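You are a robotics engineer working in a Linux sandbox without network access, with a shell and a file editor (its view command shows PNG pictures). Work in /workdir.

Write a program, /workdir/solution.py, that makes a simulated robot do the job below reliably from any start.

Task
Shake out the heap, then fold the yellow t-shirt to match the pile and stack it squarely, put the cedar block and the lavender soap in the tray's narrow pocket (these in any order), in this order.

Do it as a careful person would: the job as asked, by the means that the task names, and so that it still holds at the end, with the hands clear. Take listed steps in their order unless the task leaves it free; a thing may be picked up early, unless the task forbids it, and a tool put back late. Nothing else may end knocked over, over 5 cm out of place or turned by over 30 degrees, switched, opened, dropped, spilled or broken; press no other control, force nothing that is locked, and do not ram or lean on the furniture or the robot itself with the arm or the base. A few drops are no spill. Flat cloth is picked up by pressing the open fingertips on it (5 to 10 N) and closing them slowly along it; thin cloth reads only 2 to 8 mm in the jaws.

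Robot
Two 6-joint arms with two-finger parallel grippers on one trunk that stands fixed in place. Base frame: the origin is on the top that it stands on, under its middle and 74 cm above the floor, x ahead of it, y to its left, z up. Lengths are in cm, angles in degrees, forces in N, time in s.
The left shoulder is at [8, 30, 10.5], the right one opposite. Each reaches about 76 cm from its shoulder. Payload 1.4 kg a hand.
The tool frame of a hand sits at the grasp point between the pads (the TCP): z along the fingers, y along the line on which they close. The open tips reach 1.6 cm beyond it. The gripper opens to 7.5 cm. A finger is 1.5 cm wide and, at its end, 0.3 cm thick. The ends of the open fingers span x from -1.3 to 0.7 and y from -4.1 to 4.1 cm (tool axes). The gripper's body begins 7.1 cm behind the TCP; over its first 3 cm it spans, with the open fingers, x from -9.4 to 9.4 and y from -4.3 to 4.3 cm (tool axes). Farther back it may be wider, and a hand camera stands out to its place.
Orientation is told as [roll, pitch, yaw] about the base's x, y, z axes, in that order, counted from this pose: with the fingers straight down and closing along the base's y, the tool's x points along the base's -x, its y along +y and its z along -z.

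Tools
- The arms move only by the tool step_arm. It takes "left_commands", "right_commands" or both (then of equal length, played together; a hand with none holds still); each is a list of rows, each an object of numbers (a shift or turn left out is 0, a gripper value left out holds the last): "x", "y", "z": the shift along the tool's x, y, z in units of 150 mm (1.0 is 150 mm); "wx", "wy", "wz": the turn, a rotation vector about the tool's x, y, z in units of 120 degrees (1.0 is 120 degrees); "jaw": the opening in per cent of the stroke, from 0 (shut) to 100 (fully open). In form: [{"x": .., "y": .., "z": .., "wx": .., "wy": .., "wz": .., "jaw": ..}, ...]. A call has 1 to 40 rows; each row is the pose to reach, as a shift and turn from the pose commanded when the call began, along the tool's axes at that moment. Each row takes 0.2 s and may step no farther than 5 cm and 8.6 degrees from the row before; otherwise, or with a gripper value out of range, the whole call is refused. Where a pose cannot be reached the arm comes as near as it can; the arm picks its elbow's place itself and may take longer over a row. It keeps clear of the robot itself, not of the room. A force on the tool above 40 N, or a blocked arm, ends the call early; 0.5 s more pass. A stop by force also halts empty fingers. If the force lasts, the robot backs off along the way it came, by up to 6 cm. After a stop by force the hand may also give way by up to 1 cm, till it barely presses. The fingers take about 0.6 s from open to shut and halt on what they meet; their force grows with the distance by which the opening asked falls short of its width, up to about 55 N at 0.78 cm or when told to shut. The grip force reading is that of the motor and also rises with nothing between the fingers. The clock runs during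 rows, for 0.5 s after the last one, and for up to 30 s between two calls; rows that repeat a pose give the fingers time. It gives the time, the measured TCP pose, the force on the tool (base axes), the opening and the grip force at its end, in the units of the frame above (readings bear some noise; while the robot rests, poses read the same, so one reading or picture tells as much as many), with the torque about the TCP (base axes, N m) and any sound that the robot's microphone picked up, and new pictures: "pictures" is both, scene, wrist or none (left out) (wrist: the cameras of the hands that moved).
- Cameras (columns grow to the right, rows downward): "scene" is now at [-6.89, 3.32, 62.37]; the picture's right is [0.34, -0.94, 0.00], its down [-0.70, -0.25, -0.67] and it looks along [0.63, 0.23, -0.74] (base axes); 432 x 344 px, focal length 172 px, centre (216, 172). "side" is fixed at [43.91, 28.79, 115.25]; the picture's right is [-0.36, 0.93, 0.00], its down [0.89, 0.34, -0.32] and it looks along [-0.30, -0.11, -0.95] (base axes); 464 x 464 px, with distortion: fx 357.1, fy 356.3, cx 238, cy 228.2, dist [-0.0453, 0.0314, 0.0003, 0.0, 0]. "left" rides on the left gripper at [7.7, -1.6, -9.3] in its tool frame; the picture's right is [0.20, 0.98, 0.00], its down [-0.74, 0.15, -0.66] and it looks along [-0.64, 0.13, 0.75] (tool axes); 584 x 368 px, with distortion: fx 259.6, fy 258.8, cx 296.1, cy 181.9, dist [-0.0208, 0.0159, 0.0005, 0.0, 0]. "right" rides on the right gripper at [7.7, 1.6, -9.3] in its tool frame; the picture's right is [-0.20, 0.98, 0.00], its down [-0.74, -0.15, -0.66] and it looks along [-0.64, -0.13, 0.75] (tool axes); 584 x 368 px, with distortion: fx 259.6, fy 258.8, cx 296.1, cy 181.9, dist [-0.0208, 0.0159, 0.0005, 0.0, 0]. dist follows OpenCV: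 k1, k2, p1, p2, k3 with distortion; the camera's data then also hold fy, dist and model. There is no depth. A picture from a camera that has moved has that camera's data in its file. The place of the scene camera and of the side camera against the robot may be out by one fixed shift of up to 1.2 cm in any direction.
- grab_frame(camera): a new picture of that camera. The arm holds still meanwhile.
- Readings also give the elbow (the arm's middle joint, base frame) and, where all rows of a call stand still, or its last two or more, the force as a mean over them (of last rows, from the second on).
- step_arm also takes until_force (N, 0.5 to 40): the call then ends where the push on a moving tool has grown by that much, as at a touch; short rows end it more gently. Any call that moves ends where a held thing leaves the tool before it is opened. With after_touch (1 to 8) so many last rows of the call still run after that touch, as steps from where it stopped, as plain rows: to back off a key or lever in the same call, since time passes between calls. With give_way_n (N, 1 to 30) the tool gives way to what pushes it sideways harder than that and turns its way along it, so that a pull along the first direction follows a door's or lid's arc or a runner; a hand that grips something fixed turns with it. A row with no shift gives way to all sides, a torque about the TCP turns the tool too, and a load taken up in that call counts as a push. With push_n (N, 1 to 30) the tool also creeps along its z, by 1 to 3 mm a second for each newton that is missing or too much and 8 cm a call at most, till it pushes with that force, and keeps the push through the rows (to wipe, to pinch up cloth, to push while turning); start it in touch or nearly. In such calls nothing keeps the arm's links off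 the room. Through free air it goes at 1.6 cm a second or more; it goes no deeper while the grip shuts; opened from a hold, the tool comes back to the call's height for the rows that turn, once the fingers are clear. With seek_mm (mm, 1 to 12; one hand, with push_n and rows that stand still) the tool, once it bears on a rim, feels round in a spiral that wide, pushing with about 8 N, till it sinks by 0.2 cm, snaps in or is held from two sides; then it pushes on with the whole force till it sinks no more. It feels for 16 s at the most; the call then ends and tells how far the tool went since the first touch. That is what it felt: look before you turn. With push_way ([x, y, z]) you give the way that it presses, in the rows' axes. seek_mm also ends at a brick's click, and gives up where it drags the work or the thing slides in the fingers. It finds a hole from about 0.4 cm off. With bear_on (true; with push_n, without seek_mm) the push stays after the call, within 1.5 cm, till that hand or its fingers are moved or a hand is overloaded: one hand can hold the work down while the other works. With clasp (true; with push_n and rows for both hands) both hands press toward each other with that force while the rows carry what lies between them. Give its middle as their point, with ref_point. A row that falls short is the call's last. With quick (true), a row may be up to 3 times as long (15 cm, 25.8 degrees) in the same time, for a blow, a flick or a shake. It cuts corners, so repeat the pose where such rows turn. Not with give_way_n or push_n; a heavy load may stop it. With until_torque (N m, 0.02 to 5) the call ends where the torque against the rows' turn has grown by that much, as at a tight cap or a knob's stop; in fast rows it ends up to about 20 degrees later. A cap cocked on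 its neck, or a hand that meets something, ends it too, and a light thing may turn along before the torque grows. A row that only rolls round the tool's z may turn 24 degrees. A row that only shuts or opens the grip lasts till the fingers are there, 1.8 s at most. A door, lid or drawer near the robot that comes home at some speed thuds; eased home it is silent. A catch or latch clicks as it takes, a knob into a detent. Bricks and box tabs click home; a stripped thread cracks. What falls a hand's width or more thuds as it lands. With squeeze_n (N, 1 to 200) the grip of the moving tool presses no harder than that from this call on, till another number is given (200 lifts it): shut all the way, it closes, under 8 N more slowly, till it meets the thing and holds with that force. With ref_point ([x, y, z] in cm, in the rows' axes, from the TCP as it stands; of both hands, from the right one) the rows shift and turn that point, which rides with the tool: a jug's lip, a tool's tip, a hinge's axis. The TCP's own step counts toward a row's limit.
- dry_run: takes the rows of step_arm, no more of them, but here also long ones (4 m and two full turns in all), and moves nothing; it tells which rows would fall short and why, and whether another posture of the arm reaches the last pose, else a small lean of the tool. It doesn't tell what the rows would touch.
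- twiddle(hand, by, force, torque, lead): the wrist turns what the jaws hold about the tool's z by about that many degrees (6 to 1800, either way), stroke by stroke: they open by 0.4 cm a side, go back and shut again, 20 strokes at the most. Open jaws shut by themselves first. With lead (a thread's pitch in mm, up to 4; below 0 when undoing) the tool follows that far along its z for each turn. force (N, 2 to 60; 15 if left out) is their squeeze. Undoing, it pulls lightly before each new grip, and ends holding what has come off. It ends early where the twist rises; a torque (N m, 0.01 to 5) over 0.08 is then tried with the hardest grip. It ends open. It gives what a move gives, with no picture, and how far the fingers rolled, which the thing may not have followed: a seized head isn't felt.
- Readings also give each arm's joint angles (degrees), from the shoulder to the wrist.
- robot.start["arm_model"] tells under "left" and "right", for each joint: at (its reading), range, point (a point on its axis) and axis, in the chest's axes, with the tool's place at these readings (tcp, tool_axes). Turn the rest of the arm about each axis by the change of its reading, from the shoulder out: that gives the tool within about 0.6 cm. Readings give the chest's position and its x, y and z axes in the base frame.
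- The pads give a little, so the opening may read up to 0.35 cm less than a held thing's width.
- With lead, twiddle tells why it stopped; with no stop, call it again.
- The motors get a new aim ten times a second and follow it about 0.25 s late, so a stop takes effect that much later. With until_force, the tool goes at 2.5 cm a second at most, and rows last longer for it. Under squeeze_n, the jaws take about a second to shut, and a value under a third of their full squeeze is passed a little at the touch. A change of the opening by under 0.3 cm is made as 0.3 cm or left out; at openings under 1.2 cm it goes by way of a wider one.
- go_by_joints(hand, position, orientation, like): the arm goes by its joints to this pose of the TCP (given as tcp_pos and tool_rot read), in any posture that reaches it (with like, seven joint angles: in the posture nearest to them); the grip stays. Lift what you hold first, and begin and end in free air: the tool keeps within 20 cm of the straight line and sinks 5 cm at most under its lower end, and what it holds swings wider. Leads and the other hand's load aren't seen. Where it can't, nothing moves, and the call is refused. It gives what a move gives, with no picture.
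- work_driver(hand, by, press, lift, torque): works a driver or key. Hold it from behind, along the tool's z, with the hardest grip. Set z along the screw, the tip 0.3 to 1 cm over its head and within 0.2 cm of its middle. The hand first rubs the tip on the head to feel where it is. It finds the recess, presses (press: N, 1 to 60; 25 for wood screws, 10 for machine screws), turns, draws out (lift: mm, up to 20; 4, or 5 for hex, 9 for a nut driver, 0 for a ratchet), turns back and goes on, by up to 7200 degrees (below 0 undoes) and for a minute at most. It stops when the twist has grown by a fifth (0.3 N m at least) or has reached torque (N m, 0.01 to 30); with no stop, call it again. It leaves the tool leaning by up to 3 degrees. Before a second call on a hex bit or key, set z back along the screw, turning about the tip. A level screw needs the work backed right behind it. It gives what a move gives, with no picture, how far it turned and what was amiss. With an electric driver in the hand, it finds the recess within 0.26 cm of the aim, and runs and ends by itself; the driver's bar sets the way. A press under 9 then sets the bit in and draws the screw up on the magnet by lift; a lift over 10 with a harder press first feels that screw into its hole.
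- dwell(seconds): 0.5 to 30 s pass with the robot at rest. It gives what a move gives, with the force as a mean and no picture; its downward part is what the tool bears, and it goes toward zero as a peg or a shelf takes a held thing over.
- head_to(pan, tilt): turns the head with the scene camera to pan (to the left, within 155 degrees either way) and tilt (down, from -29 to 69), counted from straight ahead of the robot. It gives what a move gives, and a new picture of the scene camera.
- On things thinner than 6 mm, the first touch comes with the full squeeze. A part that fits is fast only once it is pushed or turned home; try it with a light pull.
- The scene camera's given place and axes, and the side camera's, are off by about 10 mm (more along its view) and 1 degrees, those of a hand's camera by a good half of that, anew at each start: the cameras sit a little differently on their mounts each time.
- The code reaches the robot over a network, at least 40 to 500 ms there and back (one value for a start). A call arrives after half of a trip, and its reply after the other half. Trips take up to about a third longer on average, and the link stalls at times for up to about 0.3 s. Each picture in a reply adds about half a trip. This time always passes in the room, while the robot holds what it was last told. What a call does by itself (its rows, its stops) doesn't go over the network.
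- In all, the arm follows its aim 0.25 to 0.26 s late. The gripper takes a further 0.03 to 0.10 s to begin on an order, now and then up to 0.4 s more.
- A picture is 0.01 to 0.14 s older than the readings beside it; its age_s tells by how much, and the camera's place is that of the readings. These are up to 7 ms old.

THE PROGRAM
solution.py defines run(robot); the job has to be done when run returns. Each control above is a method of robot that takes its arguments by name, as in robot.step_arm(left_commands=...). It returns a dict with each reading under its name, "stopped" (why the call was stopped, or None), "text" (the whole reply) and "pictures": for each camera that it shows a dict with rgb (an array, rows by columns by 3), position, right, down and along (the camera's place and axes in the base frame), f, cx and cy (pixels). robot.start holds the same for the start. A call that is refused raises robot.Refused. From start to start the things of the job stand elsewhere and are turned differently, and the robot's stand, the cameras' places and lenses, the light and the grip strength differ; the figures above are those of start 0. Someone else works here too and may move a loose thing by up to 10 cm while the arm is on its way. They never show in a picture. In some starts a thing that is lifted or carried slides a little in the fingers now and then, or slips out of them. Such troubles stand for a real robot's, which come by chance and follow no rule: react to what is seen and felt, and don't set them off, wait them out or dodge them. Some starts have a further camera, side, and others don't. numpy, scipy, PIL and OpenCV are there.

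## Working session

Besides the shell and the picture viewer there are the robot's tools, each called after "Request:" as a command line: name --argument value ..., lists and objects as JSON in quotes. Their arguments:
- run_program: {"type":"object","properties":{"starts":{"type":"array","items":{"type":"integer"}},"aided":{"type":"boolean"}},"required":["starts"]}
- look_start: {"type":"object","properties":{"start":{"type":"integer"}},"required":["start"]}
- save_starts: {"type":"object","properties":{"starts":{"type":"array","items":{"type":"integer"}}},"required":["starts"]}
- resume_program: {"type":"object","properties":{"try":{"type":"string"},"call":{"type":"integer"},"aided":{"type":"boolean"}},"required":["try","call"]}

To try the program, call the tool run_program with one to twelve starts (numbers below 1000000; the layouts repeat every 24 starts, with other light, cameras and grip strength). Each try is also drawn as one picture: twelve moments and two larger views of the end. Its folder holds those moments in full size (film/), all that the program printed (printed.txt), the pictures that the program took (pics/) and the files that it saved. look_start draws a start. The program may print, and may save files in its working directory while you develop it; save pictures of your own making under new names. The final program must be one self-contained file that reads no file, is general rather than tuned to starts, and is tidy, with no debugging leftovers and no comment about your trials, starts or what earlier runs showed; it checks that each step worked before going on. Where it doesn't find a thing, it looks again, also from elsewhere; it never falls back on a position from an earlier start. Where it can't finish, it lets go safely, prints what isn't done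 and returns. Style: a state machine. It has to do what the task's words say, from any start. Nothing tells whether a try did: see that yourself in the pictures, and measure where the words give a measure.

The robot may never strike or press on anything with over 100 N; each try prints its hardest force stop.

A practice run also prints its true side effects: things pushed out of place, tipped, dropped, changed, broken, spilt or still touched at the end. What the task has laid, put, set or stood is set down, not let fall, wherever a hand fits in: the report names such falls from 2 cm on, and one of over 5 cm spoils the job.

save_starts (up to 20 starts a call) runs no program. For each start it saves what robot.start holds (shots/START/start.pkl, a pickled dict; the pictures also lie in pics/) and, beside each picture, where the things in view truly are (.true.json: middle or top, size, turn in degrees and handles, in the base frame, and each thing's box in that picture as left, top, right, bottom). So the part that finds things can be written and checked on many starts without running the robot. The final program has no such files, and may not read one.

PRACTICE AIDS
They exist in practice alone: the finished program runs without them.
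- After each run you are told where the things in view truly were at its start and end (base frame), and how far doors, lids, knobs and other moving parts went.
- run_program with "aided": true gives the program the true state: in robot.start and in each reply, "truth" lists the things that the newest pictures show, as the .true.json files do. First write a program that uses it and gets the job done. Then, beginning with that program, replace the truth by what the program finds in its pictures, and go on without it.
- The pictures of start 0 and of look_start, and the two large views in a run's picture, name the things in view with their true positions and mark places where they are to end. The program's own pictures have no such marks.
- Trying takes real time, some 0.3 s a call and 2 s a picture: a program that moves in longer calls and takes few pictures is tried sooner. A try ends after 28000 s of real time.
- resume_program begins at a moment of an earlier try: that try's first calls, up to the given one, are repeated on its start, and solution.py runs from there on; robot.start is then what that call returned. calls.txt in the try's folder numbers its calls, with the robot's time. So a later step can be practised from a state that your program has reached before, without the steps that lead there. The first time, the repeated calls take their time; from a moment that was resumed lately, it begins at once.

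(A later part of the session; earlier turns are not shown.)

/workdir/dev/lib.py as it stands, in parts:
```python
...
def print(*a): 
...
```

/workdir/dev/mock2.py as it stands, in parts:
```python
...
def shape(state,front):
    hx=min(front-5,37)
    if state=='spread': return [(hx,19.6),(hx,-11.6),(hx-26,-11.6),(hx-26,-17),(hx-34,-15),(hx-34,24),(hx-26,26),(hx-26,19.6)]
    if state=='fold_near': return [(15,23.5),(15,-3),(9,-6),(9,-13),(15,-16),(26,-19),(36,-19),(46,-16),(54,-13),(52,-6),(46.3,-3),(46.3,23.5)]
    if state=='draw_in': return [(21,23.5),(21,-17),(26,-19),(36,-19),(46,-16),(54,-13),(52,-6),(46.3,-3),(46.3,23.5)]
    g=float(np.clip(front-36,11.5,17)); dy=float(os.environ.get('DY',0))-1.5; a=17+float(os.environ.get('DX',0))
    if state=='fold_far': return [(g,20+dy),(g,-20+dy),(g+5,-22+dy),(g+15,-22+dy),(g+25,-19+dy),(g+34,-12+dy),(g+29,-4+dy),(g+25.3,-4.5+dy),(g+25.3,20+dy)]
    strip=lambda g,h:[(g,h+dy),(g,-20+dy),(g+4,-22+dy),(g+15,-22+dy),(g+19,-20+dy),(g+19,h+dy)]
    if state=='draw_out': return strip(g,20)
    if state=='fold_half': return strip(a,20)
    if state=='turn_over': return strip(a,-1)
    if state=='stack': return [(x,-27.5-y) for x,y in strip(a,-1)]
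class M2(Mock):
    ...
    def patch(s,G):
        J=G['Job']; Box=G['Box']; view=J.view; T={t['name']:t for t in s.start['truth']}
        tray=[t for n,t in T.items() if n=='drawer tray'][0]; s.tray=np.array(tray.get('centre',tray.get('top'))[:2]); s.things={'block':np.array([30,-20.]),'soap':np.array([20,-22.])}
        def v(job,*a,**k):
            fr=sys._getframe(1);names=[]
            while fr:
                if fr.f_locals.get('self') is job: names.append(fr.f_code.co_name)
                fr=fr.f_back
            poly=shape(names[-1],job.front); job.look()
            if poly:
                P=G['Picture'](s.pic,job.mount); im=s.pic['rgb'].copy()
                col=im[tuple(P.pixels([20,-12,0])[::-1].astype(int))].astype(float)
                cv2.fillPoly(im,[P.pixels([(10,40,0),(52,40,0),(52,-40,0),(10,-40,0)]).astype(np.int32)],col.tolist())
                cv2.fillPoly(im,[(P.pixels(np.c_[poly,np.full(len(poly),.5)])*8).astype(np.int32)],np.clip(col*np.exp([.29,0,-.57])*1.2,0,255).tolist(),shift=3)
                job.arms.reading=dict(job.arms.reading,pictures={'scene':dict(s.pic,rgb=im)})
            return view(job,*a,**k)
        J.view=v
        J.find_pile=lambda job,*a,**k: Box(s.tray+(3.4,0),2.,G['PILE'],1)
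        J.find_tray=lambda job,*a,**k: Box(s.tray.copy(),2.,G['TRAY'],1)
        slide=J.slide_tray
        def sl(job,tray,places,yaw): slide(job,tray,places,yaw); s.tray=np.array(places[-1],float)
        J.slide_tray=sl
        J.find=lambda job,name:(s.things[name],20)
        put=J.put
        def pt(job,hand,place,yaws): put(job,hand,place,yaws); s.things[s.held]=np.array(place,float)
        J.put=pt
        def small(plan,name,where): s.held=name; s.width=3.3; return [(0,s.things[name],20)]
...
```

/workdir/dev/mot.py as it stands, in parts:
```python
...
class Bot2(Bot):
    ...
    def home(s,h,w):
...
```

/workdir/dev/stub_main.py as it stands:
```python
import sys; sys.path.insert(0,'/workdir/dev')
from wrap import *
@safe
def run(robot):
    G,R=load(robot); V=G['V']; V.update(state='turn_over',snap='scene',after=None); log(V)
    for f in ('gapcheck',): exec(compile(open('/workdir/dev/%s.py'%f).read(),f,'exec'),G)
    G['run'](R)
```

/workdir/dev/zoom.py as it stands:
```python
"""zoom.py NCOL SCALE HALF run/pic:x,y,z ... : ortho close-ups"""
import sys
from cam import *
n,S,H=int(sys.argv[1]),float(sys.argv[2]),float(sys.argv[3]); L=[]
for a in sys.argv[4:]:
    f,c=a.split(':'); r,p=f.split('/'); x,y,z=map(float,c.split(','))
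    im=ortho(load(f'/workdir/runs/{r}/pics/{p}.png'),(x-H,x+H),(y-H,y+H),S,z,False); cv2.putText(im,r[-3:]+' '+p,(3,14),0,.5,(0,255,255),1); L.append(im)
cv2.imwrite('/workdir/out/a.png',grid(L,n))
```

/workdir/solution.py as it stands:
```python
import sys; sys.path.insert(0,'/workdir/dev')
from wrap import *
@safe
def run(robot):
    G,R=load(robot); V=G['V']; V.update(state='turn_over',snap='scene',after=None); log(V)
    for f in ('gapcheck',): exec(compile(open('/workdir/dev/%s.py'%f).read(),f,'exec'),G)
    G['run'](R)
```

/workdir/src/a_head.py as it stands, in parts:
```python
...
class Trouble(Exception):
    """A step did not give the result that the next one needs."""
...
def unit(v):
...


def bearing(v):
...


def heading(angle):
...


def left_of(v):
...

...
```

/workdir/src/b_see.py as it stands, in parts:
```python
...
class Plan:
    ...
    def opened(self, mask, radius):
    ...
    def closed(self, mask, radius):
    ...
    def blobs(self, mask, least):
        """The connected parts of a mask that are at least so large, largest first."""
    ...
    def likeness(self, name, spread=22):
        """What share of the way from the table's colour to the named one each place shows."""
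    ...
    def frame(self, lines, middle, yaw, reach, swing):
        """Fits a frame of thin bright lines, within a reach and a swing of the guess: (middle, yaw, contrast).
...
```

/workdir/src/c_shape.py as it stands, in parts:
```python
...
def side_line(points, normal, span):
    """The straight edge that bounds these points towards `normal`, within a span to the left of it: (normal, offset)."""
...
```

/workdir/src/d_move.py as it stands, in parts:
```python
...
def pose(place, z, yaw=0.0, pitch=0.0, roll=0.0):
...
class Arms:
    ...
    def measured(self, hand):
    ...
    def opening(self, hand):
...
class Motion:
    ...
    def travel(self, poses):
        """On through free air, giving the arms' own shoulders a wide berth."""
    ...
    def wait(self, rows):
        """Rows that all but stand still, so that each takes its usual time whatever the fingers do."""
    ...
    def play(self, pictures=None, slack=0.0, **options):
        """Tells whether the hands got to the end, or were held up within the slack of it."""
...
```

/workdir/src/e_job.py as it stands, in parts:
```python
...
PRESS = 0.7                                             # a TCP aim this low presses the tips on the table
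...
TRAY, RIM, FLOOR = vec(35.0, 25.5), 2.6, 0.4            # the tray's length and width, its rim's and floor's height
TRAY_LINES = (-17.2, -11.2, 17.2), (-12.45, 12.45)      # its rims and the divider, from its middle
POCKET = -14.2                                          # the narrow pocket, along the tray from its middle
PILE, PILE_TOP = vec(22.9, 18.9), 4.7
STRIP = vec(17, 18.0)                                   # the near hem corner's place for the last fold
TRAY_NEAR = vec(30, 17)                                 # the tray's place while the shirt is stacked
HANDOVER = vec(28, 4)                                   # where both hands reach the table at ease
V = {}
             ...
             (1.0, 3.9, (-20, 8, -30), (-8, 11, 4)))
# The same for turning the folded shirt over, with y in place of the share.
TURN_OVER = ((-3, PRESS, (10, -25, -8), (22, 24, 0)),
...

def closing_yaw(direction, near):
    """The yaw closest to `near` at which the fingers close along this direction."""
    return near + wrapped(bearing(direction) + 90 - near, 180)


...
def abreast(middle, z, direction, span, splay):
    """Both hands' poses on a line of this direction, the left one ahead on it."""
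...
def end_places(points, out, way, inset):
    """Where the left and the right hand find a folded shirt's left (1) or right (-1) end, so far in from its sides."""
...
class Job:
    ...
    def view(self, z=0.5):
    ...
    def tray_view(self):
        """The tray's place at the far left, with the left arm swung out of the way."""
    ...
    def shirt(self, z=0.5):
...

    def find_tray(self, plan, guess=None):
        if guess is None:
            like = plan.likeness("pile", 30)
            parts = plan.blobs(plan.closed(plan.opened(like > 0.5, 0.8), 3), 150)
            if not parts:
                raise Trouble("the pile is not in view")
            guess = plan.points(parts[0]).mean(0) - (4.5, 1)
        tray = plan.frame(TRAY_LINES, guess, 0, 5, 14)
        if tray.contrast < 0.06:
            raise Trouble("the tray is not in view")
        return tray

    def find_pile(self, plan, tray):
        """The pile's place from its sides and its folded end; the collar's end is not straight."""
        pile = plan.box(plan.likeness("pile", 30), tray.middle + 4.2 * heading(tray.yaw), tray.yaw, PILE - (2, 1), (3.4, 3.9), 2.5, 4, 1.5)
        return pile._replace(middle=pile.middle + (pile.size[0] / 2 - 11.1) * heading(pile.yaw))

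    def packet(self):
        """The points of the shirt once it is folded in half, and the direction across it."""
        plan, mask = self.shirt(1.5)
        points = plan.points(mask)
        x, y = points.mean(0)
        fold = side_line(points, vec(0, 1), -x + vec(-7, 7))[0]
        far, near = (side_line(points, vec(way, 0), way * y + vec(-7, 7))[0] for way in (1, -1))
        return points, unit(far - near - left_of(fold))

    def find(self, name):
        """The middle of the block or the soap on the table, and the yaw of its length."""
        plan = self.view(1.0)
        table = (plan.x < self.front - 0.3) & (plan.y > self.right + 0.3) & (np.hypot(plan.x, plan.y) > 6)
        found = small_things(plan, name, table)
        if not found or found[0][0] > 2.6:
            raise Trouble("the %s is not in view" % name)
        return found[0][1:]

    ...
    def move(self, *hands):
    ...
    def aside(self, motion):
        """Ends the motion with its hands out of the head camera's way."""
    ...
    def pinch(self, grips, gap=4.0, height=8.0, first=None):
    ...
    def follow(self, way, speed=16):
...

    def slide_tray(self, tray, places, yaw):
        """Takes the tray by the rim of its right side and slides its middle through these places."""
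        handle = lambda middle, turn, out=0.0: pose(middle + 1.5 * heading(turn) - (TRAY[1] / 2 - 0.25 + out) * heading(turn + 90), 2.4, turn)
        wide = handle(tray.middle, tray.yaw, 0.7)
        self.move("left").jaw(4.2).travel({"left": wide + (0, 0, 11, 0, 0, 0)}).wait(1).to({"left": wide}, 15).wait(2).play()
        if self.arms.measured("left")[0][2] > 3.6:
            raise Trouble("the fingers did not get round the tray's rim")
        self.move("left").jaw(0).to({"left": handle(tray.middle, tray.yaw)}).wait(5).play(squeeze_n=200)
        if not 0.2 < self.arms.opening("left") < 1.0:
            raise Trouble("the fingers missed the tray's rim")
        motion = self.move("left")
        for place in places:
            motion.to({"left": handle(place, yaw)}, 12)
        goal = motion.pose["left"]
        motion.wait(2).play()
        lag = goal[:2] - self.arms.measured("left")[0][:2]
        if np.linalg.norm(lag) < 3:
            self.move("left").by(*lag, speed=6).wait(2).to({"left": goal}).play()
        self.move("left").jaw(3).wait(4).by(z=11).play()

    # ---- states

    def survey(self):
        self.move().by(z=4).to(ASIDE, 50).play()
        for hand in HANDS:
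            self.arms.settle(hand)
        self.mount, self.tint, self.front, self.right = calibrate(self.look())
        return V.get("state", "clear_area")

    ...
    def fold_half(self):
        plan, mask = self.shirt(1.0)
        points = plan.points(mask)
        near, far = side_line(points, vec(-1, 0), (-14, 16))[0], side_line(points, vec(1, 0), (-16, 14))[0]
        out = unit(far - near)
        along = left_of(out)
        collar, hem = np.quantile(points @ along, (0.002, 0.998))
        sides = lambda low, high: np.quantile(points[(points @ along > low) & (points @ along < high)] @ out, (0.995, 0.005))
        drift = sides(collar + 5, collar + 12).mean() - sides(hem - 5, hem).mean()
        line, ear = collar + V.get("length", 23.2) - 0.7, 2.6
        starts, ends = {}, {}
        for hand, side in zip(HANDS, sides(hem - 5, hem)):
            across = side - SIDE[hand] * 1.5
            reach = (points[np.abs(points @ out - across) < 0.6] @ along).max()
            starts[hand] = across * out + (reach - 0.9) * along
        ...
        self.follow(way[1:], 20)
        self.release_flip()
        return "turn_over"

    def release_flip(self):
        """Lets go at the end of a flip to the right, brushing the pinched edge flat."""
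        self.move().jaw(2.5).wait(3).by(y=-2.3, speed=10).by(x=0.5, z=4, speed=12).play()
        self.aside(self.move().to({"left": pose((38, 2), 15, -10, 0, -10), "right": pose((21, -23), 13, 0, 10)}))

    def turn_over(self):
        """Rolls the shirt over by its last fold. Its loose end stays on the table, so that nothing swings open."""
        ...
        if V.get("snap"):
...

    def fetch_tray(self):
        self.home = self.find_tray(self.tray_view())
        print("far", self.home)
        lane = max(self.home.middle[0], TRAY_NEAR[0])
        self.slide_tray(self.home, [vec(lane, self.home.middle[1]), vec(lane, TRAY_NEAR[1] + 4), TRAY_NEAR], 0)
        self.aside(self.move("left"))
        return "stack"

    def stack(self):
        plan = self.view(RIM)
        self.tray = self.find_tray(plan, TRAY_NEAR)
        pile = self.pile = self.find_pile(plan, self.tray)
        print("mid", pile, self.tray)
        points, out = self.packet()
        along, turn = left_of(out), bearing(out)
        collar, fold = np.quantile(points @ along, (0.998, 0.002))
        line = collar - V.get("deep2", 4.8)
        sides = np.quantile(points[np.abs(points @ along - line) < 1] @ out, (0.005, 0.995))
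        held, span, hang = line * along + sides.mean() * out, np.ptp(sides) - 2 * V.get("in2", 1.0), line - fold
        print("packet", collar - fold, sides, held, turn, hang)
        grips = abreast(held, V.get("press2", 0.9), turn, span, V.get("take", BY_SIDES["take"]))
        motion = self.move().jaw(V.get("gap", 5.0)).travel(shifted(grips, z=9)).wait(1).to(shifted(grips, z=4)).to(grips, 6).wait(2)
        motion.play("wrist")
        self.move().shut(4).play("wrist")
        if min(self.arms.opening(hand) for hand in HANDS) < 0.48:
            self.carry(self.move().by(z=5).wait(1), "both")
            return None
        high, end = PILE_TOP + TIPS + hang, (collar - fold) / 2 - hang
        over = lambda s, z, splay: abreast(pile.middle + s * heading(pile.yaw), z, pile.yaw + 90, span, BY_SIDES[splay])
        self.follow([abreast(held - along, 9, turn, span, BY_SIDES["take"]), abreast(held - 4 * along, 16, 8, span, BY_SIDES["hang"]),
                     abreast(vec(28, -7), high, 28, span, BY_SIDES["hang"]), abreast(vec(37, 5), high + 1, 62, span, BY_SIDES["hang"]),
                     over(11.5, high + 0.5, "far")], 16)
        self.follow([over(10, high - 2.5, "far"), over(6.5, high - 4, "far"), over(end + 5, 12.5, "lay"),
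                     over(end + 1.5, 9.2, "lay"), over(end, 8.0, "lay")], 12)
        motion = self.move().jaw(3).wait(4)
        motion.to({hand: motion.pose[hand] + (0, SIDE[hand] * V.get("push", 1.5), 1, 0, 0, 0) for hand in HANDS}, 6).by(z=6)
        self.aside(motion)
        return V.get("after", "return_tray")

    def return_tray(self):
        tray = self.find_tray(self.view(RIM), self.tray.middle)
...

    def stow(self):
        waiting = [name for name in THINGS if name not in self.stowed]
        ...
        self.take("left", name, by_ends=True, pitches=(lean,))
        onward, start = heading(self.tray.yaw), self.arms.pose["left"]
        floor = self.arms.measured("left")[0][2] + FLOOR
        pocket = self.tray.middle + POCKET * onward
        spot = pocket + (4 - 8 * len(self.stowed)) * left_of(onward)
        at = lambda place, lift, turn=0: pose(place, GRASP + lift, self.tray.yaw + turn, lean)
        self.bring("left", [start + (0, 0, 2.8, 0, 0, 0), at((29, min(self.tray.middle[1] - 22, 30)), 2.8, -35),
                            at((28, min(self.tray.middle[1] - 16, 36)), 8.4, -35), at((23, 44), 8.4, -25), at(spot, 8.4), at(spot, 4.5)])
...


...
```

```bash
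cd /workdir && python3 - <<'EOF'
import re
s=open('src/e_job.py').read()
a=s.index('# The same for turning the folded shirt over'); b=s.index('def closing_yaw')
s=s[:a]+'''# The same for the folded shirt, held by its last fold: drawing it onto the pile, and rolling it over there.
TAKE_FOLD = ((10, -25, -8), (22, 24, 0))
DRAW_UP = ((0.0, 6, (6, -22, -10), (16, 26, 4)),
           (0.2, 9.7, (3, -20, -12), (10, 27, 8)),
           (0.7, 9.7, (0, -12, -20), (5, 28, 15)),
           (1.0, 7.7, (0, -12, -20), (5, 28, 15)))
# Here the first number is the way along the pile from its middle, and the height counts from its top.
ROLL_OVER = ((-18, 3.5, (3, -20, -12), (10, 27, 8)),
             (-28, 7.5, (0, -12, -20), (5, 28, 15)),
             (-30, 11, (0, -10, -25), (5, 28, 15)),
             (-22, 12, (0, -12, -30), (0, 26, 10)),
             (-12, 11, (0, -12, -30), (0, 26, 8)),
             (0, 8, (-12, 0, -30), (-3, 23, 8)),
             (7.7, 4.2, (-20, 8, -30), (-8, 11, 4)))


'''+s[b:]
s=s.replace("STRIP = vec(17, 18.0) ","STRIP = vec(17, 16.0) ")
s=s.replace("TRAY_NEAR = vec(30, 17)                                 # the tray's place while the shirt is stacked","TRAY_NEAR = vec(28, -9, -90)                            # the tray's place and yaw while the shirt is rolled over")
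a=s.index('    def find_tray'); b=s.index('    def find_pile')
s=s[:a]+'''    def find_tray(self, plan, guess=None):
        if guess is None:
            like = plan.likeness("pile", 30)
            parts = plan.blobs(plan.closed(plan.opened(like > 0.5, 0.8), 3), 150)
            if not parts:
                raise Trouble("the pile is not in view")
            guess = np.r_[plan.points(parts[0]).mean(0) - (4.5, 1), 0]
        tray = plan.frame(TRAY_LINES, guess[:2], guess[2], 5, 14)
        if tray.contrast < 0.06:
            raise Trouble("the tray is not in view")
        return np.r_[tray.middle, tray.yaw]

'''+s[b:]
a=s.index('    def find_pile'); b=s.index('    def find(self')
s=s[:a]+'''    def find_pile(self, plan, tray):
        """How far the pile's middle lies along and across the tray. Its collar's end is too ragged to count."""
        along = heading(tray[2])
        pile = plan.box(plan.likeness("pile", 30), tray[:2] + 4.2 * along, tray[2], PILE - (2, 1), (3.4, 3.9), 2.5, 4, 1.5)
        offset = pile.middle + (pile.size[0] / 2 - 11.1) * along - tray[:2]
        return vec(offset @ along, offset @ left_of(along))

    def packet(self, floor=0.0):
        """The points of the shirt once it is folded in half, and the direction across it."""
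        plan, mask = self.shirt(floor + 1.5)
        points = plan.points(mask)
        x, y = points.mean(0)
        fold = side_line(points, vec(0, 1), -x + vec(-7, 7))[0]
        far, near = (side_line(points, vec(way, 0), way * y + vec(-7, 7))[0] for way in (1, -1))
        return points, unit(far - near - left_of(fold))

'''+s[b:]
a=s.index('    def slide_tray'); b=s.index('    # ---- states')
s=s[:a]+'''    def slide_tray(self, tray, stops):
        """Takes the tray by the rim of its right side and slides it through these stops: x, y and yaw."""
        handle = lambda at, out=0.0: pose(at[:2] + 1.5 * heading(at[2]) - (TRAY[1] / 2 - 0.25 + out) * heading(at[2] + 90), 2.4, at[2])
        wide = handle(tray, 0.7)
        self.move("left").jaw(4.2).travel({"left": wide + (0, 0, 11, 0, 0, 0)}).wait(1).to({"left": wide}, 15).wait(2).play()
        if self.arms.measured("left")[0][2] > 3.6:
            raise Trouble("the fingers did not get round the tray's rim")
        self.move("left").jaw(0).to({"left": handle(tray)}).wait(5).play(squeeze_n=200)
        if not 0.2 < self.arms.opening("left") < 1.0:
            raise Trouble("the fingers missed the tray's rim")
        motion = self.move("left")
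        for stop in stops:
            motion.to({"left": handle(stop)}, 12)
        goal = motion.pose["left"]
        motion.wait(2).play()
        lag = goal[:2] - self.arms.measured("left")[0][:2]
        if np.linalg.norm(lag) < 3:
            self.move("left").by(*lag, speed=6).wait(2).to({"left": goal}).play()
        self.move("left").jaw(3).wait(4).by(z=11).play()

    def tray_route(self):
        """The stops on which the tray gets past the left arm's foot and makes a quarter turn."""
        lane = min(self.front - 5, 34)
        return [vec(lane, self.home[1], 0)] + [vec(lane, 30 - 3 * step, -30 * step) for step in range(4)]

    def take_fold(self, floor=0.0):
        """Pinches the folded shirt by the ends of its last fold; gives the middle between the hands and their distance."""
        points, out = self.packet(floor)
        far, near = end_places(points, out, 1, 1.6)
        span, held = np.linalg.norm(far - near), (far + near) / 2 - V.get("bite", 0.8) * left_of(out)
        print("fold", far, near, bearing(out), np.ptp(points @ left_of(out)))
        grips = abreast(held, floor + PRESS, bearing(out), span, TAKE_FOLD)
        self.pinch(grips, V.get("gap1", 3.6), 7, {"left": grips["left"] + (5, 10, 13, 0, 0, 0), "right": grips["right"] + (5, -10, 10, 0, 0, 0)})
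        return held, span

'''+s[b:]
s=s.replace('''        self.release_flip()
        return "turn_over"''','''        self.release_flip()
        return "fetch_tray"''')
s=s.replace('V.get("length", 23.2)','V.get("length", 24.4)')
a=s.index('    def turn_over'); b=s.index('    def stow')
s=s[:a]+'''    def fetch_tray(self):
        fold = self.packet()[0][:, 1].max()
        self.home = self.find_tray(self.tray_view())
        self.tray = vec(TRAY_NEAR[0], fold + 4 + TRAY[0] / 2, -90)
        self.slide_tray(self.home, self.tray_route() + [self.tray])
        self.aside(self.move("left"))
        return "draw_up"

    def draw_up(self):
        plan = self.view(RIM)
        self.tray = self.find_tray(plan, self.tray)
        self.pile = self.find_pile(plan, self.tray)
        print("mid", self.home, self.tray, self.pile)
        start, span = self.take_fold()
        end = vec(self.tray[0] + self.pile[1], 18.5)
        self.follow([abreast(start + share * (end - start), z, 0, span, splay) for share, z, *splay in DRAW_UP], 12)
        self.move().jaw(3).wait(4).by(y=0.7, z=3, speed=10).by(x=0.5, z=4).play()
        self.aside(self.move().to({"left": pose((38, 28), 18, 0, 0, -10), "right": pose((23, -5), 17, 0, 10)}))
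        return "shift_tray"

    def shift_tray(self):
        self.slide_tray(self.find_tray(self.view(RIM), self.tray), [TRAY_NEAR])
        self.aside(self.move("left").by(x=7, z=2))
        return "stack"

    def stack(self):
        """Rolls the shirt over on the pile. Its loose end stays down all the while, so that nothing swings open."""
        self.tray = self.find_tray(self.view(RIM), TRAY_NEAR)
        along = heading(self.tray[2])
        middle = self.tray[:2] + self.pile[0] * along + self.pile[1] * left_of(along)
        print("near", self.tray, middle)
        span = self.take_fold(PILE_TOP)[1]
        way = [abreast(middle + ahead * along, PILE_TOP + z, self.tray[2] + 90, span, splay) for ahead, z, *splay in ROLL_OVER]
        if V.get("snap"):
            self.follow(way[:3], 16)
        self.follow(way[3:] if V.get("snap") else way, 16)
        self.release_flip()
        return V.get("after", "return_tray")

    def return_tray(self):
        tray = self.find_tray(self.view(RIM), self.tray)
        self.slide_tray(tray, [vec(tray[0], 12, -90)] + self.tray_route()[::-1] + [self.home])
        self.tray = self.find_tray(self.tray_view(), self.home)
        print("back", tray, self.tray)
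        self.aside(self.move("left"))
        return V.get("last", "stow")

'''+s[b:]
s=s.replace('self.aside(self.move().to({"left": pose((38, 2), 15, -10, 0, -10), "right": pose((21, -23), 13, 0, 10)}))','''z = self.arms.pose["left"][2] + 5
        self.aside(self.move().to({"left": pose((38, 2), z + 2, -10, 0, -10), "right": pose((21, -23), z, 0, 10)}))''')
s=s.replace("heading(self.tray.yaw)","heading(self.tray[2])").replace("self.tray.middle + POCKET","self.tray[:2] + POCKET").replace("self.tray.yaw + turn","self.tray[2] + turn").replace("self.tray.middle[1]","self.tray[1]")
open('src/e_job.py','w').write(s)

m=open('dev/mock2.py').read()
m=m.replace("    if state=='turn_over': return strip(a,-1)\n    if state=='stack': return [(x,-27.5-y) for x,y in strip(a,-1)]","    if state in('fetch_tray','draw_up'): return strip(a,-1)\n    if state=='stack': return strip(a+1.5,-1)")
m=m.replace("dy=float(os.environ.get('DY',0))-1.5","dy=float(os.environ.get('DY',0))-3.5")
m=m.replace("s.tray=np.array(tray.get('centre',tray.get('top'))[:2]);","s.tray=np.r_[tray.get('centre',tray.get('top'))[:2],2.];")
m=m.replace("Box(s.tray+(3.4,0),2.,G['PILE'],1)","np.array([3.4,0])").replace("Box(s.tray.copy(),2.,G['TRAY'],1)","s.tray.copy()")
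m=m.replace("def sl(job,tray,places,yaw): slide(job,tray,places,yaw);","def sl(job,tray,places): slide(job,tray,places);")
open('dev/mock2.py','w').write(m)
EOF
sed -i "s/V.update(state='turn_over',snap='scene',after=None)/V.update(state='draw_out',snap='scene',last=None)/" dev/stub_main.py && cp dev/stub_main.py solution.py && python3 dev/mock2.py 4 | tail -3; grep -v shirt /tmp/mock_start4/log.txt | cut -c1-170 | tail -60; cat dev/gapcheck.py
```

```text
mock time 124.2
[2] go_b survey t=3.0 real=0 | l [24.0,42.0,15.0] [0,0,0] F[1,-1,0] o7.5 g0
[3] go_b survey t=4.5 real=0 | r [24.0,-42.0,15.0] [0,0,0] F[0,0,-1] o7.5 g0
[4] head survey/look t=5.7 real=0
drag {'left': array([32.92931392, 15.46947861,  0.7       ,  0.6666909 ,  0.        ,
        0.        ]), 'right': array([ 33.37910234, -23.18383869,   0.7       ,   0.6666909 ,
         0.        ,   0.        ])} {'left': array([33.9, 14.7,  2.6,  0. ,  0. ,  0. ]), 'right': array([ 33.9       , -23.95593423,   2.6       ,   0.        ,
         0.        ,   0.        ])}
[5] step draw_out/drag/pinch t=9.4 real=0 | l [32.9,15.5,0.7] [0,0,1] F[1,-1,0] o0.5 g50 | r [33.4,-23.2,0.7] [0,0,1] F[0,0,-1] o0.5 g50
[6] step draw_out/drag/carry t=10.7 real=0 | l [33.9,14.7,2.6] [0,0,0] F[1,-1,0] o0.5 g50 | r [33.9,-24.0,2.6] [0,0,0] F[0,0,-1] o0.5 g50
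[7] step draw_out/drag/let_go/aside t=13.8 real=0 | l [24.0,42.0,15.0] [0,0,0] F[1,-1,0] o3.0 g50 | r [24.0,-42.0,15.0] [0,0,0] F[0,0,-1] o3.0 g50
half -25.384576067010528 16.309795789556556 -0.06029371271932149 {'left': array([34.24534909, 15.61752754]), 'right': array([18.23691139, 15.6174769 ])} {'left': array([ 
[9] step fold_half/pinch t=18.1 real=1 | r [17.5,15.4,0.7] [0,-28,15] F[0,0,-1] o0.5 g50
[10] step fold_half/carry t=19.4 real=1 | r [17.7,14.9,3.0] [20,-28,12] F[0,0,-1] o0.5 g50
[11] step fold_half/pinch t=23.3 real=1 | l [34.8,15.7,0.7] [0,20,8] F[1,-1,0] o0.5 g50
[12] step fold_half/follow/carry t=27.2 real=1 | l [34.5,-15.0,3.9] [-30,-8,-20] F[1,-1,0] o0.5 g50 | r [18.0,-16.1,3.9] [4,-11,-8] F[0,0,-1] o0.5 g50
[14] step fold_half/release_flip t=29.3 real=1 | l [35.0,-17.4,7.9] [-31,-9,-20] F[1,-1,0] o2.5 g50 | r [18.6,-18.4,7.9] [4,-11,-8] F[0,0,-1] o2.5 g50
[15] step fold_half/release_flip/aside t=32.4 real=1 | l [24.0,42.0,15.0] [0,0,0] F[1,-1,0] o2.5 g50 | r [24.0,-42.0,15.0] [0,0,0] F[0,0,-1] o2.5 g50
[17] step fetch_tray/tray_view t=34.7 real=1 | l [27.0,-10.0,16.0] [-8,-12,-29] F[1,-1,0] o2.5 g50
[18] head fetch_tray/tray_view/look t=35.9 real=1
[20] step fetch_tray/slide_tray t=39.2 real=1 | l [26.1,45.0,2.4] [0,0,2] F[1,-1,0] o4.2 g50
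[21] step fetch_tray/slide_tray t=41.1 real=1 | l [26.0,45.7,2.4] [0,0,2] F[1,-1,0] o0.5 g50
[22] step fetch_tray/slide_tray t=48.4 real=1 | l [15.5,15.8,2.4] [0,0,-90] F[1,-1,0] o0.5 g50
[23] step fetch_tray/slide_tray t=49.9 real=1 | l [15.5,15.8,2.4] [0,0,-90] F[1,-1,0] o0.5 g50
[24] step fetch_tray/slide_tray t=52.0 real=1 | l [15.5,15.8,13.4] [0,0,-90] F[1,-1,0] o3.0 g50
[25] step fetch_tray/aside t=54.1 real=1 | l [24.0,42.0,15.0] [0,0,0] F[1,-1,0] o3.0 g50
[27] head draw_up/look t=55.3 real=1
mid [24.1 58.1  2. ] [ 28.          17.26457095 -90.        ] [3.4 0. ]
fold [33.57574502 -4.2248833 ] [17.99988539 -4.47627279] 1.0493524486661496 21.165879202481165
[29] step draw_up/take_fold/pinch t=59.4 real=1 | l [34.2,-4.7,0.7] [-8,25,11] F[1,-1,0] o0.5 g50 | r [17.4,-5.6,0.7] [0,-24,23] F[0,0,-1] o0.5 g50
   gap 2.1 row 14 own 5.4 row 6 of 16
[30] step draw_up/follow/carry t=63.3 real=1 | l [36.1,19.0,7.7] [-20,12,0] F[1,-1,0] o0.5 g50 | r [19.5,18.0,7.7] [15,-28,5] F[0,0,-1] o0.5 g50
   gap -0.0 row 6 own 9.5 row 6 of 7
[32] step draw_up t=65.4 real=1 | l [36.6,19.8,14.7] [-22,6,0] F[1,-1,0] o3.0 g50 | r [20.0,18.7,14.7] [15,-28,5] F[0,0,-1] o3.0 g50
[33] step draw_up/aside t=68.5 real=1 | l [24.0,42.0,15.0] [0,0,0] F[1,-1,0] o3.0 g50 | r [24.0,-42.0,15.0] [0,0,0] F[0,0,-1] o3.0 g50
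[35] step shift_tray/slide_tray t=71.8 real=1 | l [14.8,15.8,2.4] [0,0,-90] F[1,-1,0] o4.2 g50
[36] step shift_tray/slide_tray t=73.7 real=1 | l [15.5,15.8,2.4] [0,0,-90] F[1,-1,0] o0.5 g50
[37] step shift_tray/slide_tray t=77.0 real=1 | l [15.5,-10.5,2.4] [0,0,-90] F[1,-1,0] o0.5 g50
[38] step shift_tray/slide_tray t=78.5 real=1 | l [15.5,-10.5,2.4] [0,0,-90] F[1,-1,0] o0.5 g50
[39] step shift_tray/slide_tray t=80.6 real=1 | l [15.5,-10.5,13.4] [2,-7,-90] F[1,-1,0] o3.0 g50
[40] step shift_tray/aside t=83.3 real=1 | l [24.0,42.0,15.0] [0,0,0] F[1,-1,0] o3.0 g50
near [ 28.  -9. -90.] [ 28.  -12.4]
fold [31.33341224 -3.97531952] [17.50164328 -3.97673643] 0.9927378300783051 19.260104810723096
   gap 2.5 row 5 own 4.7 row 2 of 17
[42] step stack/take_fold/pinch t=87.4 real=1 | l [32.0,-4.3,5.4] [-8,25,11] F[1,-1,0] o0.5 g50 | r [16.9,-5.2,5.4] [0,-24,23] F[0,0,-1] o0.5 g50
   gap 1.7 row 9 own 5.0 row 1 of 11
[43] step stack/follow/carry t=90.3 real=1 | l [35.1,18.3,15.7] [-26,8,0] F[1,-1,0] o0.5 g50 | r [20.4,17.1,15.7] [15,-28,5] F[0,0,-1] o0.5 g50
   gap 2.8 row 0 own 4.9 row 13 of 15
[45] step stack/follow/carry t=94.0 real=1 | l [34.9,-19.2,8.9] [-33,-12,-20] F[1,-1,0] o0.5 g50 | r [20.8,-20.2,8.9] [4,-11,-8] F[0,0,-1] o0.5 g50
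[47] step stack/release_flip t=96.1 real=1 | l [35.4,-21.4,12.9] [-39,-18,-18] F[1,-1,0] o2.5 g50 | r [21.3,-22.5,12.9] [4,-11,-8] F[0,0,-1] o2.5 g50
[48] step stack/release_flip/aside t=99.4 real=1 | l [24.0,42.0,15.0] [0,0,0] F[1,-1,0] o2.5 g50 | r [24.0,-42.0,15.0] [0,0,0] F[0,0,-1] o2.5 g50
[50] step return_tray/slide_tray t=102.9 real=1 | l [14.8,-10.5,2.4] [0,0,-90] F[1,-1,0] o4.2 g50
[51] step return_tray/slide_tray t=104.8 real=1 | l [15.5,-10.5,2.4] [0,0,-90] F[1,-1,0] o0.5 g50
[52] step return_tray/slide_tray t=113.5 real=1 | l [30.8,45.6,2.4] [0,0,1] F[1,-1,0] o0.5 g50
[53] step return_tray/slide_tray t=115.0 real=1 | l [26.0,45.7,2.4] [0,0,2] F[1,-1,0] o0.5 g50
[54] step return_tray/slide_tray t=116.5 real=1 | l [26.0,45.7,2.4] [0,0,2] F[1,-1,0] o0.5 g50
[55] step return_tray/slide_tray t=118.6 real=2 | l [26.0,45.7,13.4] [0,0,2] F[1,-1,0] o3.0 g50
[56] step return_tray/tray_view t=120.7 real=2 | l [27.0,-10.0,16.0] [-8,-12,-29] F[1,-1,0] o3.0 g50
[57] head return_tray/tray_view/look t=121.9 real=2
back [ 28.  -9. -90.] [24.1 58.1  2. ]
[59] step return_tray/aside t=124.2 real=2 | l [24.0,42.0,15.0] [0,0,0] F[1,-1,0] o3.0 g50
exec(open('/workdir/dev/bulk.py').read())
_step=Arms.step
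def step(self, rows, **o):
    n=len(next(iter(rows.values())))
    B=[bulk(h,*(map(np.array,zip(*[r[:2] for r in rows[h]])) if h in rows else (np.tile(self.aim[h][0],(n,1)),np.tile(self.aim[h][1],(n,1,1))))) for h in HANDS]
    g=room(*B); own=np.minimum(*[np.minimum(room(b[:,14:],b[:,:7]),room(b,POLE)) for b in B])
    if g.min()<3 or own.min()<0.5: print('   gap %.1f row %d own %.1f row %d of %d'%(g.min(),g.argmin(),own.min(),own.argmin(),n))
    return _step(self,rows,**o)
Arms.step=step
```

```bash
cd /workdir && python3 - <<'EOF'
s=open('src/e_job.py').read()
s=s.replace('''           (0.7, 9.7, (0, -12, -20), (5, 28, 15)),
           (1.0, 7.7, (0, -12, -20), (5, 28, 15)))''','''           (0.7, 9.7, (0, -12, -25), (5, 28, 15)),
           (1.0, 7.7, (0, -12, -28), (5, 28, 15)))''')
s=s.replace('''self.move().jaw(3).wait(4).by(y=0.7, z=3, speed=10).by(x=0.5, z=4).play()
        self.aside(self.move().to({"left": pose((38, 28), 18, 0, 0, -10), "right": pose((23, -5), 17, 0, 10)}))''','''motion = self.move().jaw(3).wait(4).by(y=0.7, z=3, speed=10)
        motion.to({"left": motion.pose["left"] + (2, 4, 4, 0, 0, 0), "right": motion.pose["right"] + (0, -3, 4, 0, 0, 0)})
        self.aside(motion.to({"left": pose((38, 32), 17, 0, 0, -10), "right": pose((23, -8), 17, 0, 10)}))''')
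open('src/e_job.py','w').write(s)
EOF
python3 dev/mock2.py 4 | tail -3; grep -A1 gap /tmp/mock_start4/log.txt | cut -c1-100; sed -n 60,80p runs/024_start196/calls.txt; head -20 runs/024_start196/log.txt | cut -c1-150
```

```text
mock time 123.9
   gap 2.8 row 15 own 5.3 row 7 of 17
[30] step draw_up/follow/carry t=63.5 real=1 | l [36.1,19.2,7.7] [-28,12,0] F[1,-1,0] o0.5 g50 | r [
--
   gap 1.6 row 5 own 5.0 row 16 of 20
[32] step draw_up/aside t=68.2 real=1 | l [24.0,42.0,15.0] [0,0,0] F[1,-1,0] o3.0 g50 | r [24.0,-42.
--
   gap 2.5 row 5 own 4.7 row 2 of 17
[41] step stack/take_fold/pinch t=87.1 real=1 | l [32.0,-4.3,5.4] [-8,25,11] F[1,-1,0] o0.5 g50 | r 
   gap 1.7 row 9 own 5.0 row 1 of 11
[42] step stack/follow/carry t=90.0 real=1 | l [35.1,18.3,15.7] [-26,8,0] F[1,-1,0] o0.5 g50 | r [20
--
   gap 2.8 row 0 own 4.9 row 13 of 15
[44] step stack/follow/carry t=93.7 real=1 | l [34.9,-19.2,8.9] [-33,-12,-20] F[1,-1,0] o0.5 g50 | r
60 115.8 s step_arm
61 119.4 s step_arm
62 119.8 s grab_frame
63 130.4 s step_arm
64 138.1 s step_arm
65 140.3 s step_arm
66 143.9 s step_arm
67 144.3 s grab_frame
68 150.7 s step_arm
69 155.1 s step_arm
70 159.1 s step_arm
71 159.4 s grab_frame
72 161.4 s step_arm
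73 162.4 s go_by_joints
74 163.4 s go_by_joints
75 164.7 s head_to
76 169.2 s step_arm
77 171.0 s step_arm
78 174.4 s step_arm
79 174.8 s grab_frame
80 184.1 s step_arm
{'state': 'draw_out', 'snap': 'scene'}
[1] step survey t=161.4 real=1 | l [24.2,41.9,15.5] [0,-1,0] F[0,0,0] o3.01 g0 | r [24.1,-42.0,15.4] [0,0,0] F[0,1,0] o2.98 g0
[2] go_b survey t=162.4 real=2 | l [24.1,42.0,15.2] [0,0,0] F[2,0,0] o3.01 g0
[3] go_b survey t=163.4 real=2 | r [24.0,-42.0,15.0] [0,0,0] F[1,-1,1] o2.98 g0
[4] head survey/look t=164.7 real=4
drag {'left': array([27.81646139, 16.55793353,  0.7       ,  0.87094183,  0.        ,
        0.        ]), 'right': array([ 28.42673279, -23.58628914,   0.7       ,   0.87094183,
         0.        ,   0.        ])} {'left': array([33.9, 16.7,  2.6,  0. ,  0. ,  0. ]), 'right': array([ 33.9       , -23.44886111,   2.6       ,  
         0.        ,   0.        ])}
[5] step draw_out/drag/pinch t=169.2 real=20 | l [28.3,15.7,2.0] [-2,-1,1] F[1,-2,10] o0.31 g55 | r [28.5,-22.9,1.8] [2,0,1] F[1,0,8] o0.2 g55
[6] step draw_out/drag/carry t=171.0 real=31 | l [33.7,16.2,2.6] [-1,0,0] F[-3,0,-1] o0.31 g55 | r [33.7,-23.0,2.8] [1,0,0] F[-3,0,0] o0.2 g55
[7] step draw_out/drag/let_go/aside t=174.4 real=44 | l [24.2,41.8,14.7] [0,0,0] F[2,0,0] o3.01 g0 | r [24.5,-42.2,14.8] [0,0,0] F[3,-1,1] o3.0 g0
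   shirt [[[23.0,16.5,0.6],[31.7,18.4,1.8],[21.9,-14.7,2.2],[28.4,-16.7,0.8]],'neck',[26.7,-24.1,0.2],'open',0.52,'top',2.8]
half -25.0727634112204 17.44804119187507 -0.5682933208840559 {'left': array([33.72392429, 17.71749054]), 'right': array([18.42007531, 16.71628112])} {
[9] step fold_half/pinch t=184.1 real=82 | r [18.1,16.7,2.8] [1,-30,16] F[-1,-3,6] o0.5 g12
[10] step fold_half/carry t=185.5 real=91 | r [18.2,16.2,3.3] [20,-29,13] F[1,4,2] o0.49 g12
[11] step fold_half/pinch t=190.0 real=121 | l [34.2,17.4,2.2] [-2,20,9] F[2,-1,7] o0.38 g53
[12] step fold_half/follow/carry t=194.2 real=152 | l [33.9,-20.9,4.4] [-32,-9,-18] F[-3,2,1] o0.36 g52 | r [18.8,-21.7,4.3] [4,-12,-7] F[0,2,2] o0.49
   shirt [[[23.2,-21.5,3.0],[31.8,-19.9,2.6],[21.4,-14.4,1.5],[28.3,-15.3,0.7]],'neck',[26.5,-22.6,0.2],'open',0.25,'top',4.5]
   gap 4.0 row 0 own -1.1 row 4 of 7
```

Request:
resume_program --try "024_start196" --call 71 --aided true

```text
start 196: the program ran to its end; ended at 231 s after 29 calls; force stops 1, the hardest at 40 N; side effects: drawer tray was pushed out of place; tee is still touched; picture: runs/029_start196/film.png
truly, at the start (base frame, cm): yellow t-shirt middle [24.5, 0.6, 3.2], its own corners (two of the hem, then the upper outer ends) [[31.5, 4.3, 0.1], [25.3, 0.6, 0.1], [15.9, 7.5, 0.1], [32.7, -4.1, 0.1]], the middle of its top edge [16.0, -0.8, 0.5], 21% lying open; cedar block middle [32.2, -18.3, 1.0], turned 82.0 degrees; tray's narrow pocket top [9.9, 58.2, 0.4], turned 90.0 degrees; lavender soap middle [24.0, -23.9, 1.0], turned 102.0 degrees; folded t-shirt middle [27.5, 58.3, 3.6], turned 90.0 degrees; folded t-shirt middle [26.7, 58.2, 1.5], turned 89.0 degrees; drawer tray middle [24.1, 58.1, 1.3], turned 90.0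 degrees
truly, at the end (base frame, cm): yellow t-shirt middle [26.2, -13.2, 1.2], its own corners (two of the hem, then the upper outer ends) [[23.1, -19.7, 3.1], [29.4, -22.7, 1.1], [21.8, -16.1, 1.5], [28.5, -17.5, 0.6]], the middle of its top edge [26.6, -24.9, 0.2], 28% lying open; cedar block middle [36.2, -34.8, 1.0], turned 93.0 degrees; tray's narrow pocket top [29.9, 30.0, 0.4], turned -4.0 degrees; lavender soap middle [26.2, -35.0, 1.0], turned 109.0 degrees; folded t-shirt middle [28.7, 12.5, 3.6], turned -4.0 degrees; folded t-shirt middle [29.0, 13.2, 1.5], turned -5.0 degrees; drawer tray middle [28.8, 15.9, 1.3], turned -4.0 degrees
EXC Trouble('the hands did not get to the shirt')
```

```bash
cd /workdir && cut -c1-220 runs/029_start196/log.txt; ls runs/029_start196/pics | grep png | tr '\n' ' '
```

```text
{'state': 'draw_out', 'snap': 'scene', 'last': None}
[1] step survey t=161.4 real=2 | l [24.2,42.0,15.5] [0,0,0] F[2,0,2] o3.01 g0 | r [24.1,-42.0,15.4] [0,0,0] F[1,1,1] o2.98 g0
[2] go_b survey t=162.3 real=4 | l [24.0,42.0,15.2] [0,0,0] F[2,0,0] o3.01 g0
[3] go_b survey t=163.3 real=5 | r [24.0,-42.0,15.1] [0,0,0] F[1,0,1] o2.98 g0
[4] head survey/look t=164.6 real=7
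drag {'left': array([27.81641303, 16.55758726,  0.7       ,  0.87094183,  0.        ,
        0.        ]), 'right': array([ 28.42668444, -23.58663541,   0.7       ,   0.87094183,
         0.        ,   0.        ])} {'left': array([33.9, 14.7,  2.6,  0. ,  0. ,  0. ]), 'right': array([ 33.9       , -25.44886111,   2.6       ,   0.        ,
         0.        ,   0.        ])}
[5] step draw_out/drag/pinch t=169.2 real=30 | l [28.1,15.8,2.0] [-2,0,1] F[0,0,11] o0.36 g55 | r [28.5,-22.9,1.8] [2,0,1] F[0,0,8] o0.25 g55
[6] step draw_out/drag/carry t=171.0 real=44 | l [33.7,14.1,2.7] [-2,0,0] F[-3,0,0] o0.34 g55 | r [33.6,-24.8,2.7] [2,0,0] F[-5,1,0] o0.24 g55
[7] step draw_out/drag/let_go/aside t=174.3 real=61 | l [24.2,41.7,14.7] [0,0,0] F[0,0,-1] o3.04 g0 | r [24.4,-42.2,14.8] [0,0,0] F[1,1,-1] o3.04 g0
   shirt [[[23.1,14.3,0.6],[30.2,16.2,1.8],[22.1,-17.1,2.3],[28.7,-18.9,0.8]],'neck',[26.9,-26.3,0.2],'open',0.51,'top',2.7]
half -27.044273077520085 15.47173444575091 -0.13597518668914077 {'left': array([33.48446637, 15.2156712 ]), 'right': array([18.69100029, 14.46485456])} {'left': array([ 33.97134996, -17.9375617 ]), 'right': array([ 19.16
[9] step fold_half/pinch t=184.0 real=110 | r [18.5,14.5,2.8] [1,-30,16] F[-1,-1,7] o0.55 g8
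[10] step fold_half/carry t=185.4 real=122 | r [18.5,14.1,3.3] [20,-29,12] F[1,5,2] o0.53 g7
[11] step fold_half/pinch t=190.0 real=154 | l [34.1,14.9,2.3] [-2,20,9] F[2,-1,7] o0.36 g48
[12] step fold_half/follow/carry t=194.0 real=188 | l [33.7,-16.8,4.6] [-30,-7,-18] F[-4,4,1] o0.36 g48 | r [19.2,-17.7,4.2] [5,-12,-8] F[0,1,1] o0.52 g6
   shirt [[[23.5,-18.4,2.9],[31.5,-15.8,2.6],[21.9,-16.2,1.2],[28.5,-17.5,0.5]],'neck',[26.7,-24.9,0.2],'open',0.27,'top',4.1]
[14] step fold_half/release_flip t=197.0 real=215 | l [34.5,-19.3,7.0] [-32,-10,-18] F[-2,3,0] o2.46 g0 | r [19.3,-20.2,7.6] [4,-11,-7] F[-1,0,-1] o2.52 g0
[15] step fold_half/release_flip/aside t=200.2 real=221 | l [24.3,42.1,15.0] [0,0,0] F[2,1,1] o2.46 g0 | r [24.0,-41.9,15.0] [0,0,0] F[-1,2,-2] o2.52 g0
   shirt [[[23.2,-19.7,3.1],[29.4,-22.7,1.2],[21.9,-16.2,1.5],[28.5,-17.5,0.7]],'neck',[26.7,-24.9,0.2],'open',0.28,'top',3.9]
[17] step fetch_tray/tray_view t=203.1 real=225 | l [26.9,-10.0,16.4] [-8,-12,-29] F[-4,5,-4] o2.46 g0
[18] head fetch_tray/tray_view/look t=205.0 real=227
   shirt [[[23.2,-19.7,3.1],[29.4,-22.7,1.2],[21.9,-16.2,1.5],[28.5,-17.5,0.7]],'neck',[26.7,-24.9,0.2],'open',0.28,'top',3.9]
[20] step fetch_tray/slide_tray t=209.3 real=232 | l [25.7,44.7,2.9] [1,0,0] F[0,0,1] o4.16 g0
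[21] step fetch_tray/slide_tray t=211.3 real=234 | l [25.7,44.9,2.8] [0,-1,1] F[-1,-1,3] o0.49 g55
[22] step fetch_tray/slide_tray t=218.9 real=244 | l [16.4,15.8,2.9] [1,-2,-90] F[5,0,4] o0.48 g55
[23] step fetch_tray/slide_tray t=220.7 real=248 | l [15.8,15.9,2.8] [1,-2,-91] F[0,2,7] o0.49 g55
[24] step fetch_tray/slide_tray t=223.0 real=251 | l [15.4,16.7,13.0] [-1,0,-90] F[0,2,-2] o3.0 g0
[25] step fetch_tray/aside t=225.2 real=253 | l [23.8,42.1,14.9] [1,0,0] F[-2,-1,0] o3.0 g0
   shirt [[[23.2,-19.7,3.1],[29.4,-22.7,1.2],[21.9,-16.2,1.5],[28.5,-17.5,0.7]],'neck',[26.7,-24.9,0.2],'open',0.28,'top',3.9]
[27] head draw_up/view/look t=227.6 real=256
   shirt [[[23.2,-19.7,3.1],[29.4,-22.7,1.2],[21.9,-16.2,1.5],[28.5,-17.5,0.7]],'neck',[26.7,-24.9,0.2],'open',0.28,'top',3.9]
mid [24.2496561  57.74249999 -0.5       ] [ 28.51738621  15.75889666 -94.5       ] [3.2086109  0.78058604]
fold [34.45210495 -3.38934091] [18.65692183 -3.38544551] -0.756063544333988 22.297545641713224
[29] step draw_up/take_fold/pinch t=231.1 real=262 STOP:stopped in row 10 (left hand): the force on the tool passed its limit at 40 N (the readings are from after the stop); the commanded pose is now the measured one | l
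   > stops so far: 1, the hardest at 40 N
   > stopped in row 10 (left hand): the force on the tool passed its limit at 40 N (the readings are from after the stop); the commanded pose is now the measured one
Traceback (most recent call last):
  File "/workdir/dev/wrap.py", line 43, in g
    try: f(robot)
         ~^^^^^^^
  File "solution.py", line 7, in run
    G['run'](R)
    ~~~~~~~~^^^
  File "/workdir/src/e_job.py", line 510, in run
    state = getattr(job, state)()
  File "/workdir/src/e_job.py", line 442, in draw_up
    start, span = self.take_fold()
                  ~~~~~~~~~~~~~~^^
  File "/workdir/src/e_job.py", line 284, in take_fold
    self.pinch(grips, V.get("gap1", 3.6), 7, {"left": grips["left"] + (5, 10, 13, 0, 0, 0), "right": grips["right"] + (5, -10, 10, 0, 0, 0)})
    ~~~~~~~~~~^^^^^^^^^^^^^^^^^^^^^^^^^^^^^^^^^^^^^^^^^^^^^^^^^^^^^^^^^^^^^^^^^^^^^^^^^^^^^^^^^^^^^^^^^^^^^^^^^^^^^^^^^^^^^^^^^^^^^^^^^^^^^^^
  File "/workdir/src/e_job.py", line 193, in pinch
    raise Trouble("the hands did not get to the shirt")
Trouble: the hands did not get to the shirt

093_side.png 097_scene.png 100_scene.png 101_side.png 106_scene.png 107_side.png 109_scene.png 110_side.png 112_scene.png 113_side.png 120_scene.png 121_side.png 122_scene.png 123_side.png 
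```

```bash
cd /workdir/dev && grep "^\[29\]" ../runs/029_start196/log.txt | cut -c200-400; python3 zoom.py 2 10 30 029_start196/122_scene:25,0,2 029_start196/123_side:25,0,2
```

```text
 the measured one | l [34.9,-4.2,4.8] [-13,23,7] F[1,-1,-1] o3.58 g0 | r [18.0,-4.3,3.9] [0,-24,22] F[0,-2,-1] o3.63 g0
```

View /workdir/out/a.png

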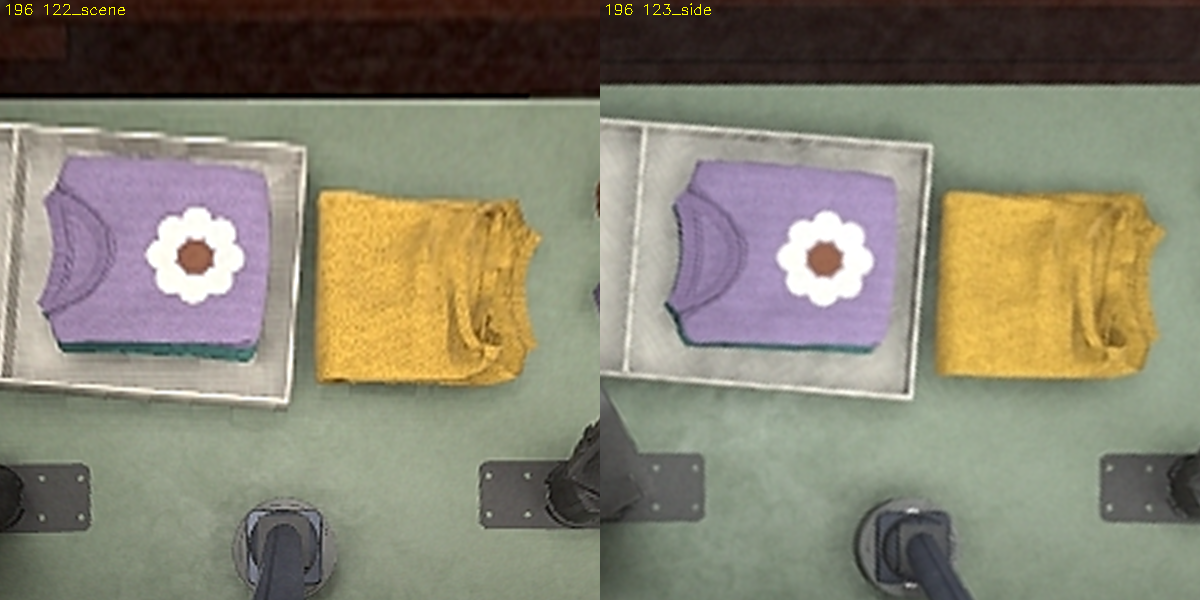

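```bash
cd /workdir && sed -i 's/fold + 4 + TRAY\[0\] \/ 2, -90)/fold + 6.3 + TRAY[0] \/ 2, -90)/' src/e_job.py && sed -i "s/state='draw_out'/state='fetch_tray'/" dev/stub_main.py && cp dev/stub_main.py solution.py && sed -n 84,92p runs/029_start196/calls.txt
```

```text
84 194.4 s grab_frame
85 197.0 s step_arm
86 200.2 s step_arm
87 200.6 s grab_frame
88 203.1 s step_arm
89 205.0 s head_to
90 205.4 s grab_frame
91 209.3 s step_arm
92 211.3 s step_arm
```

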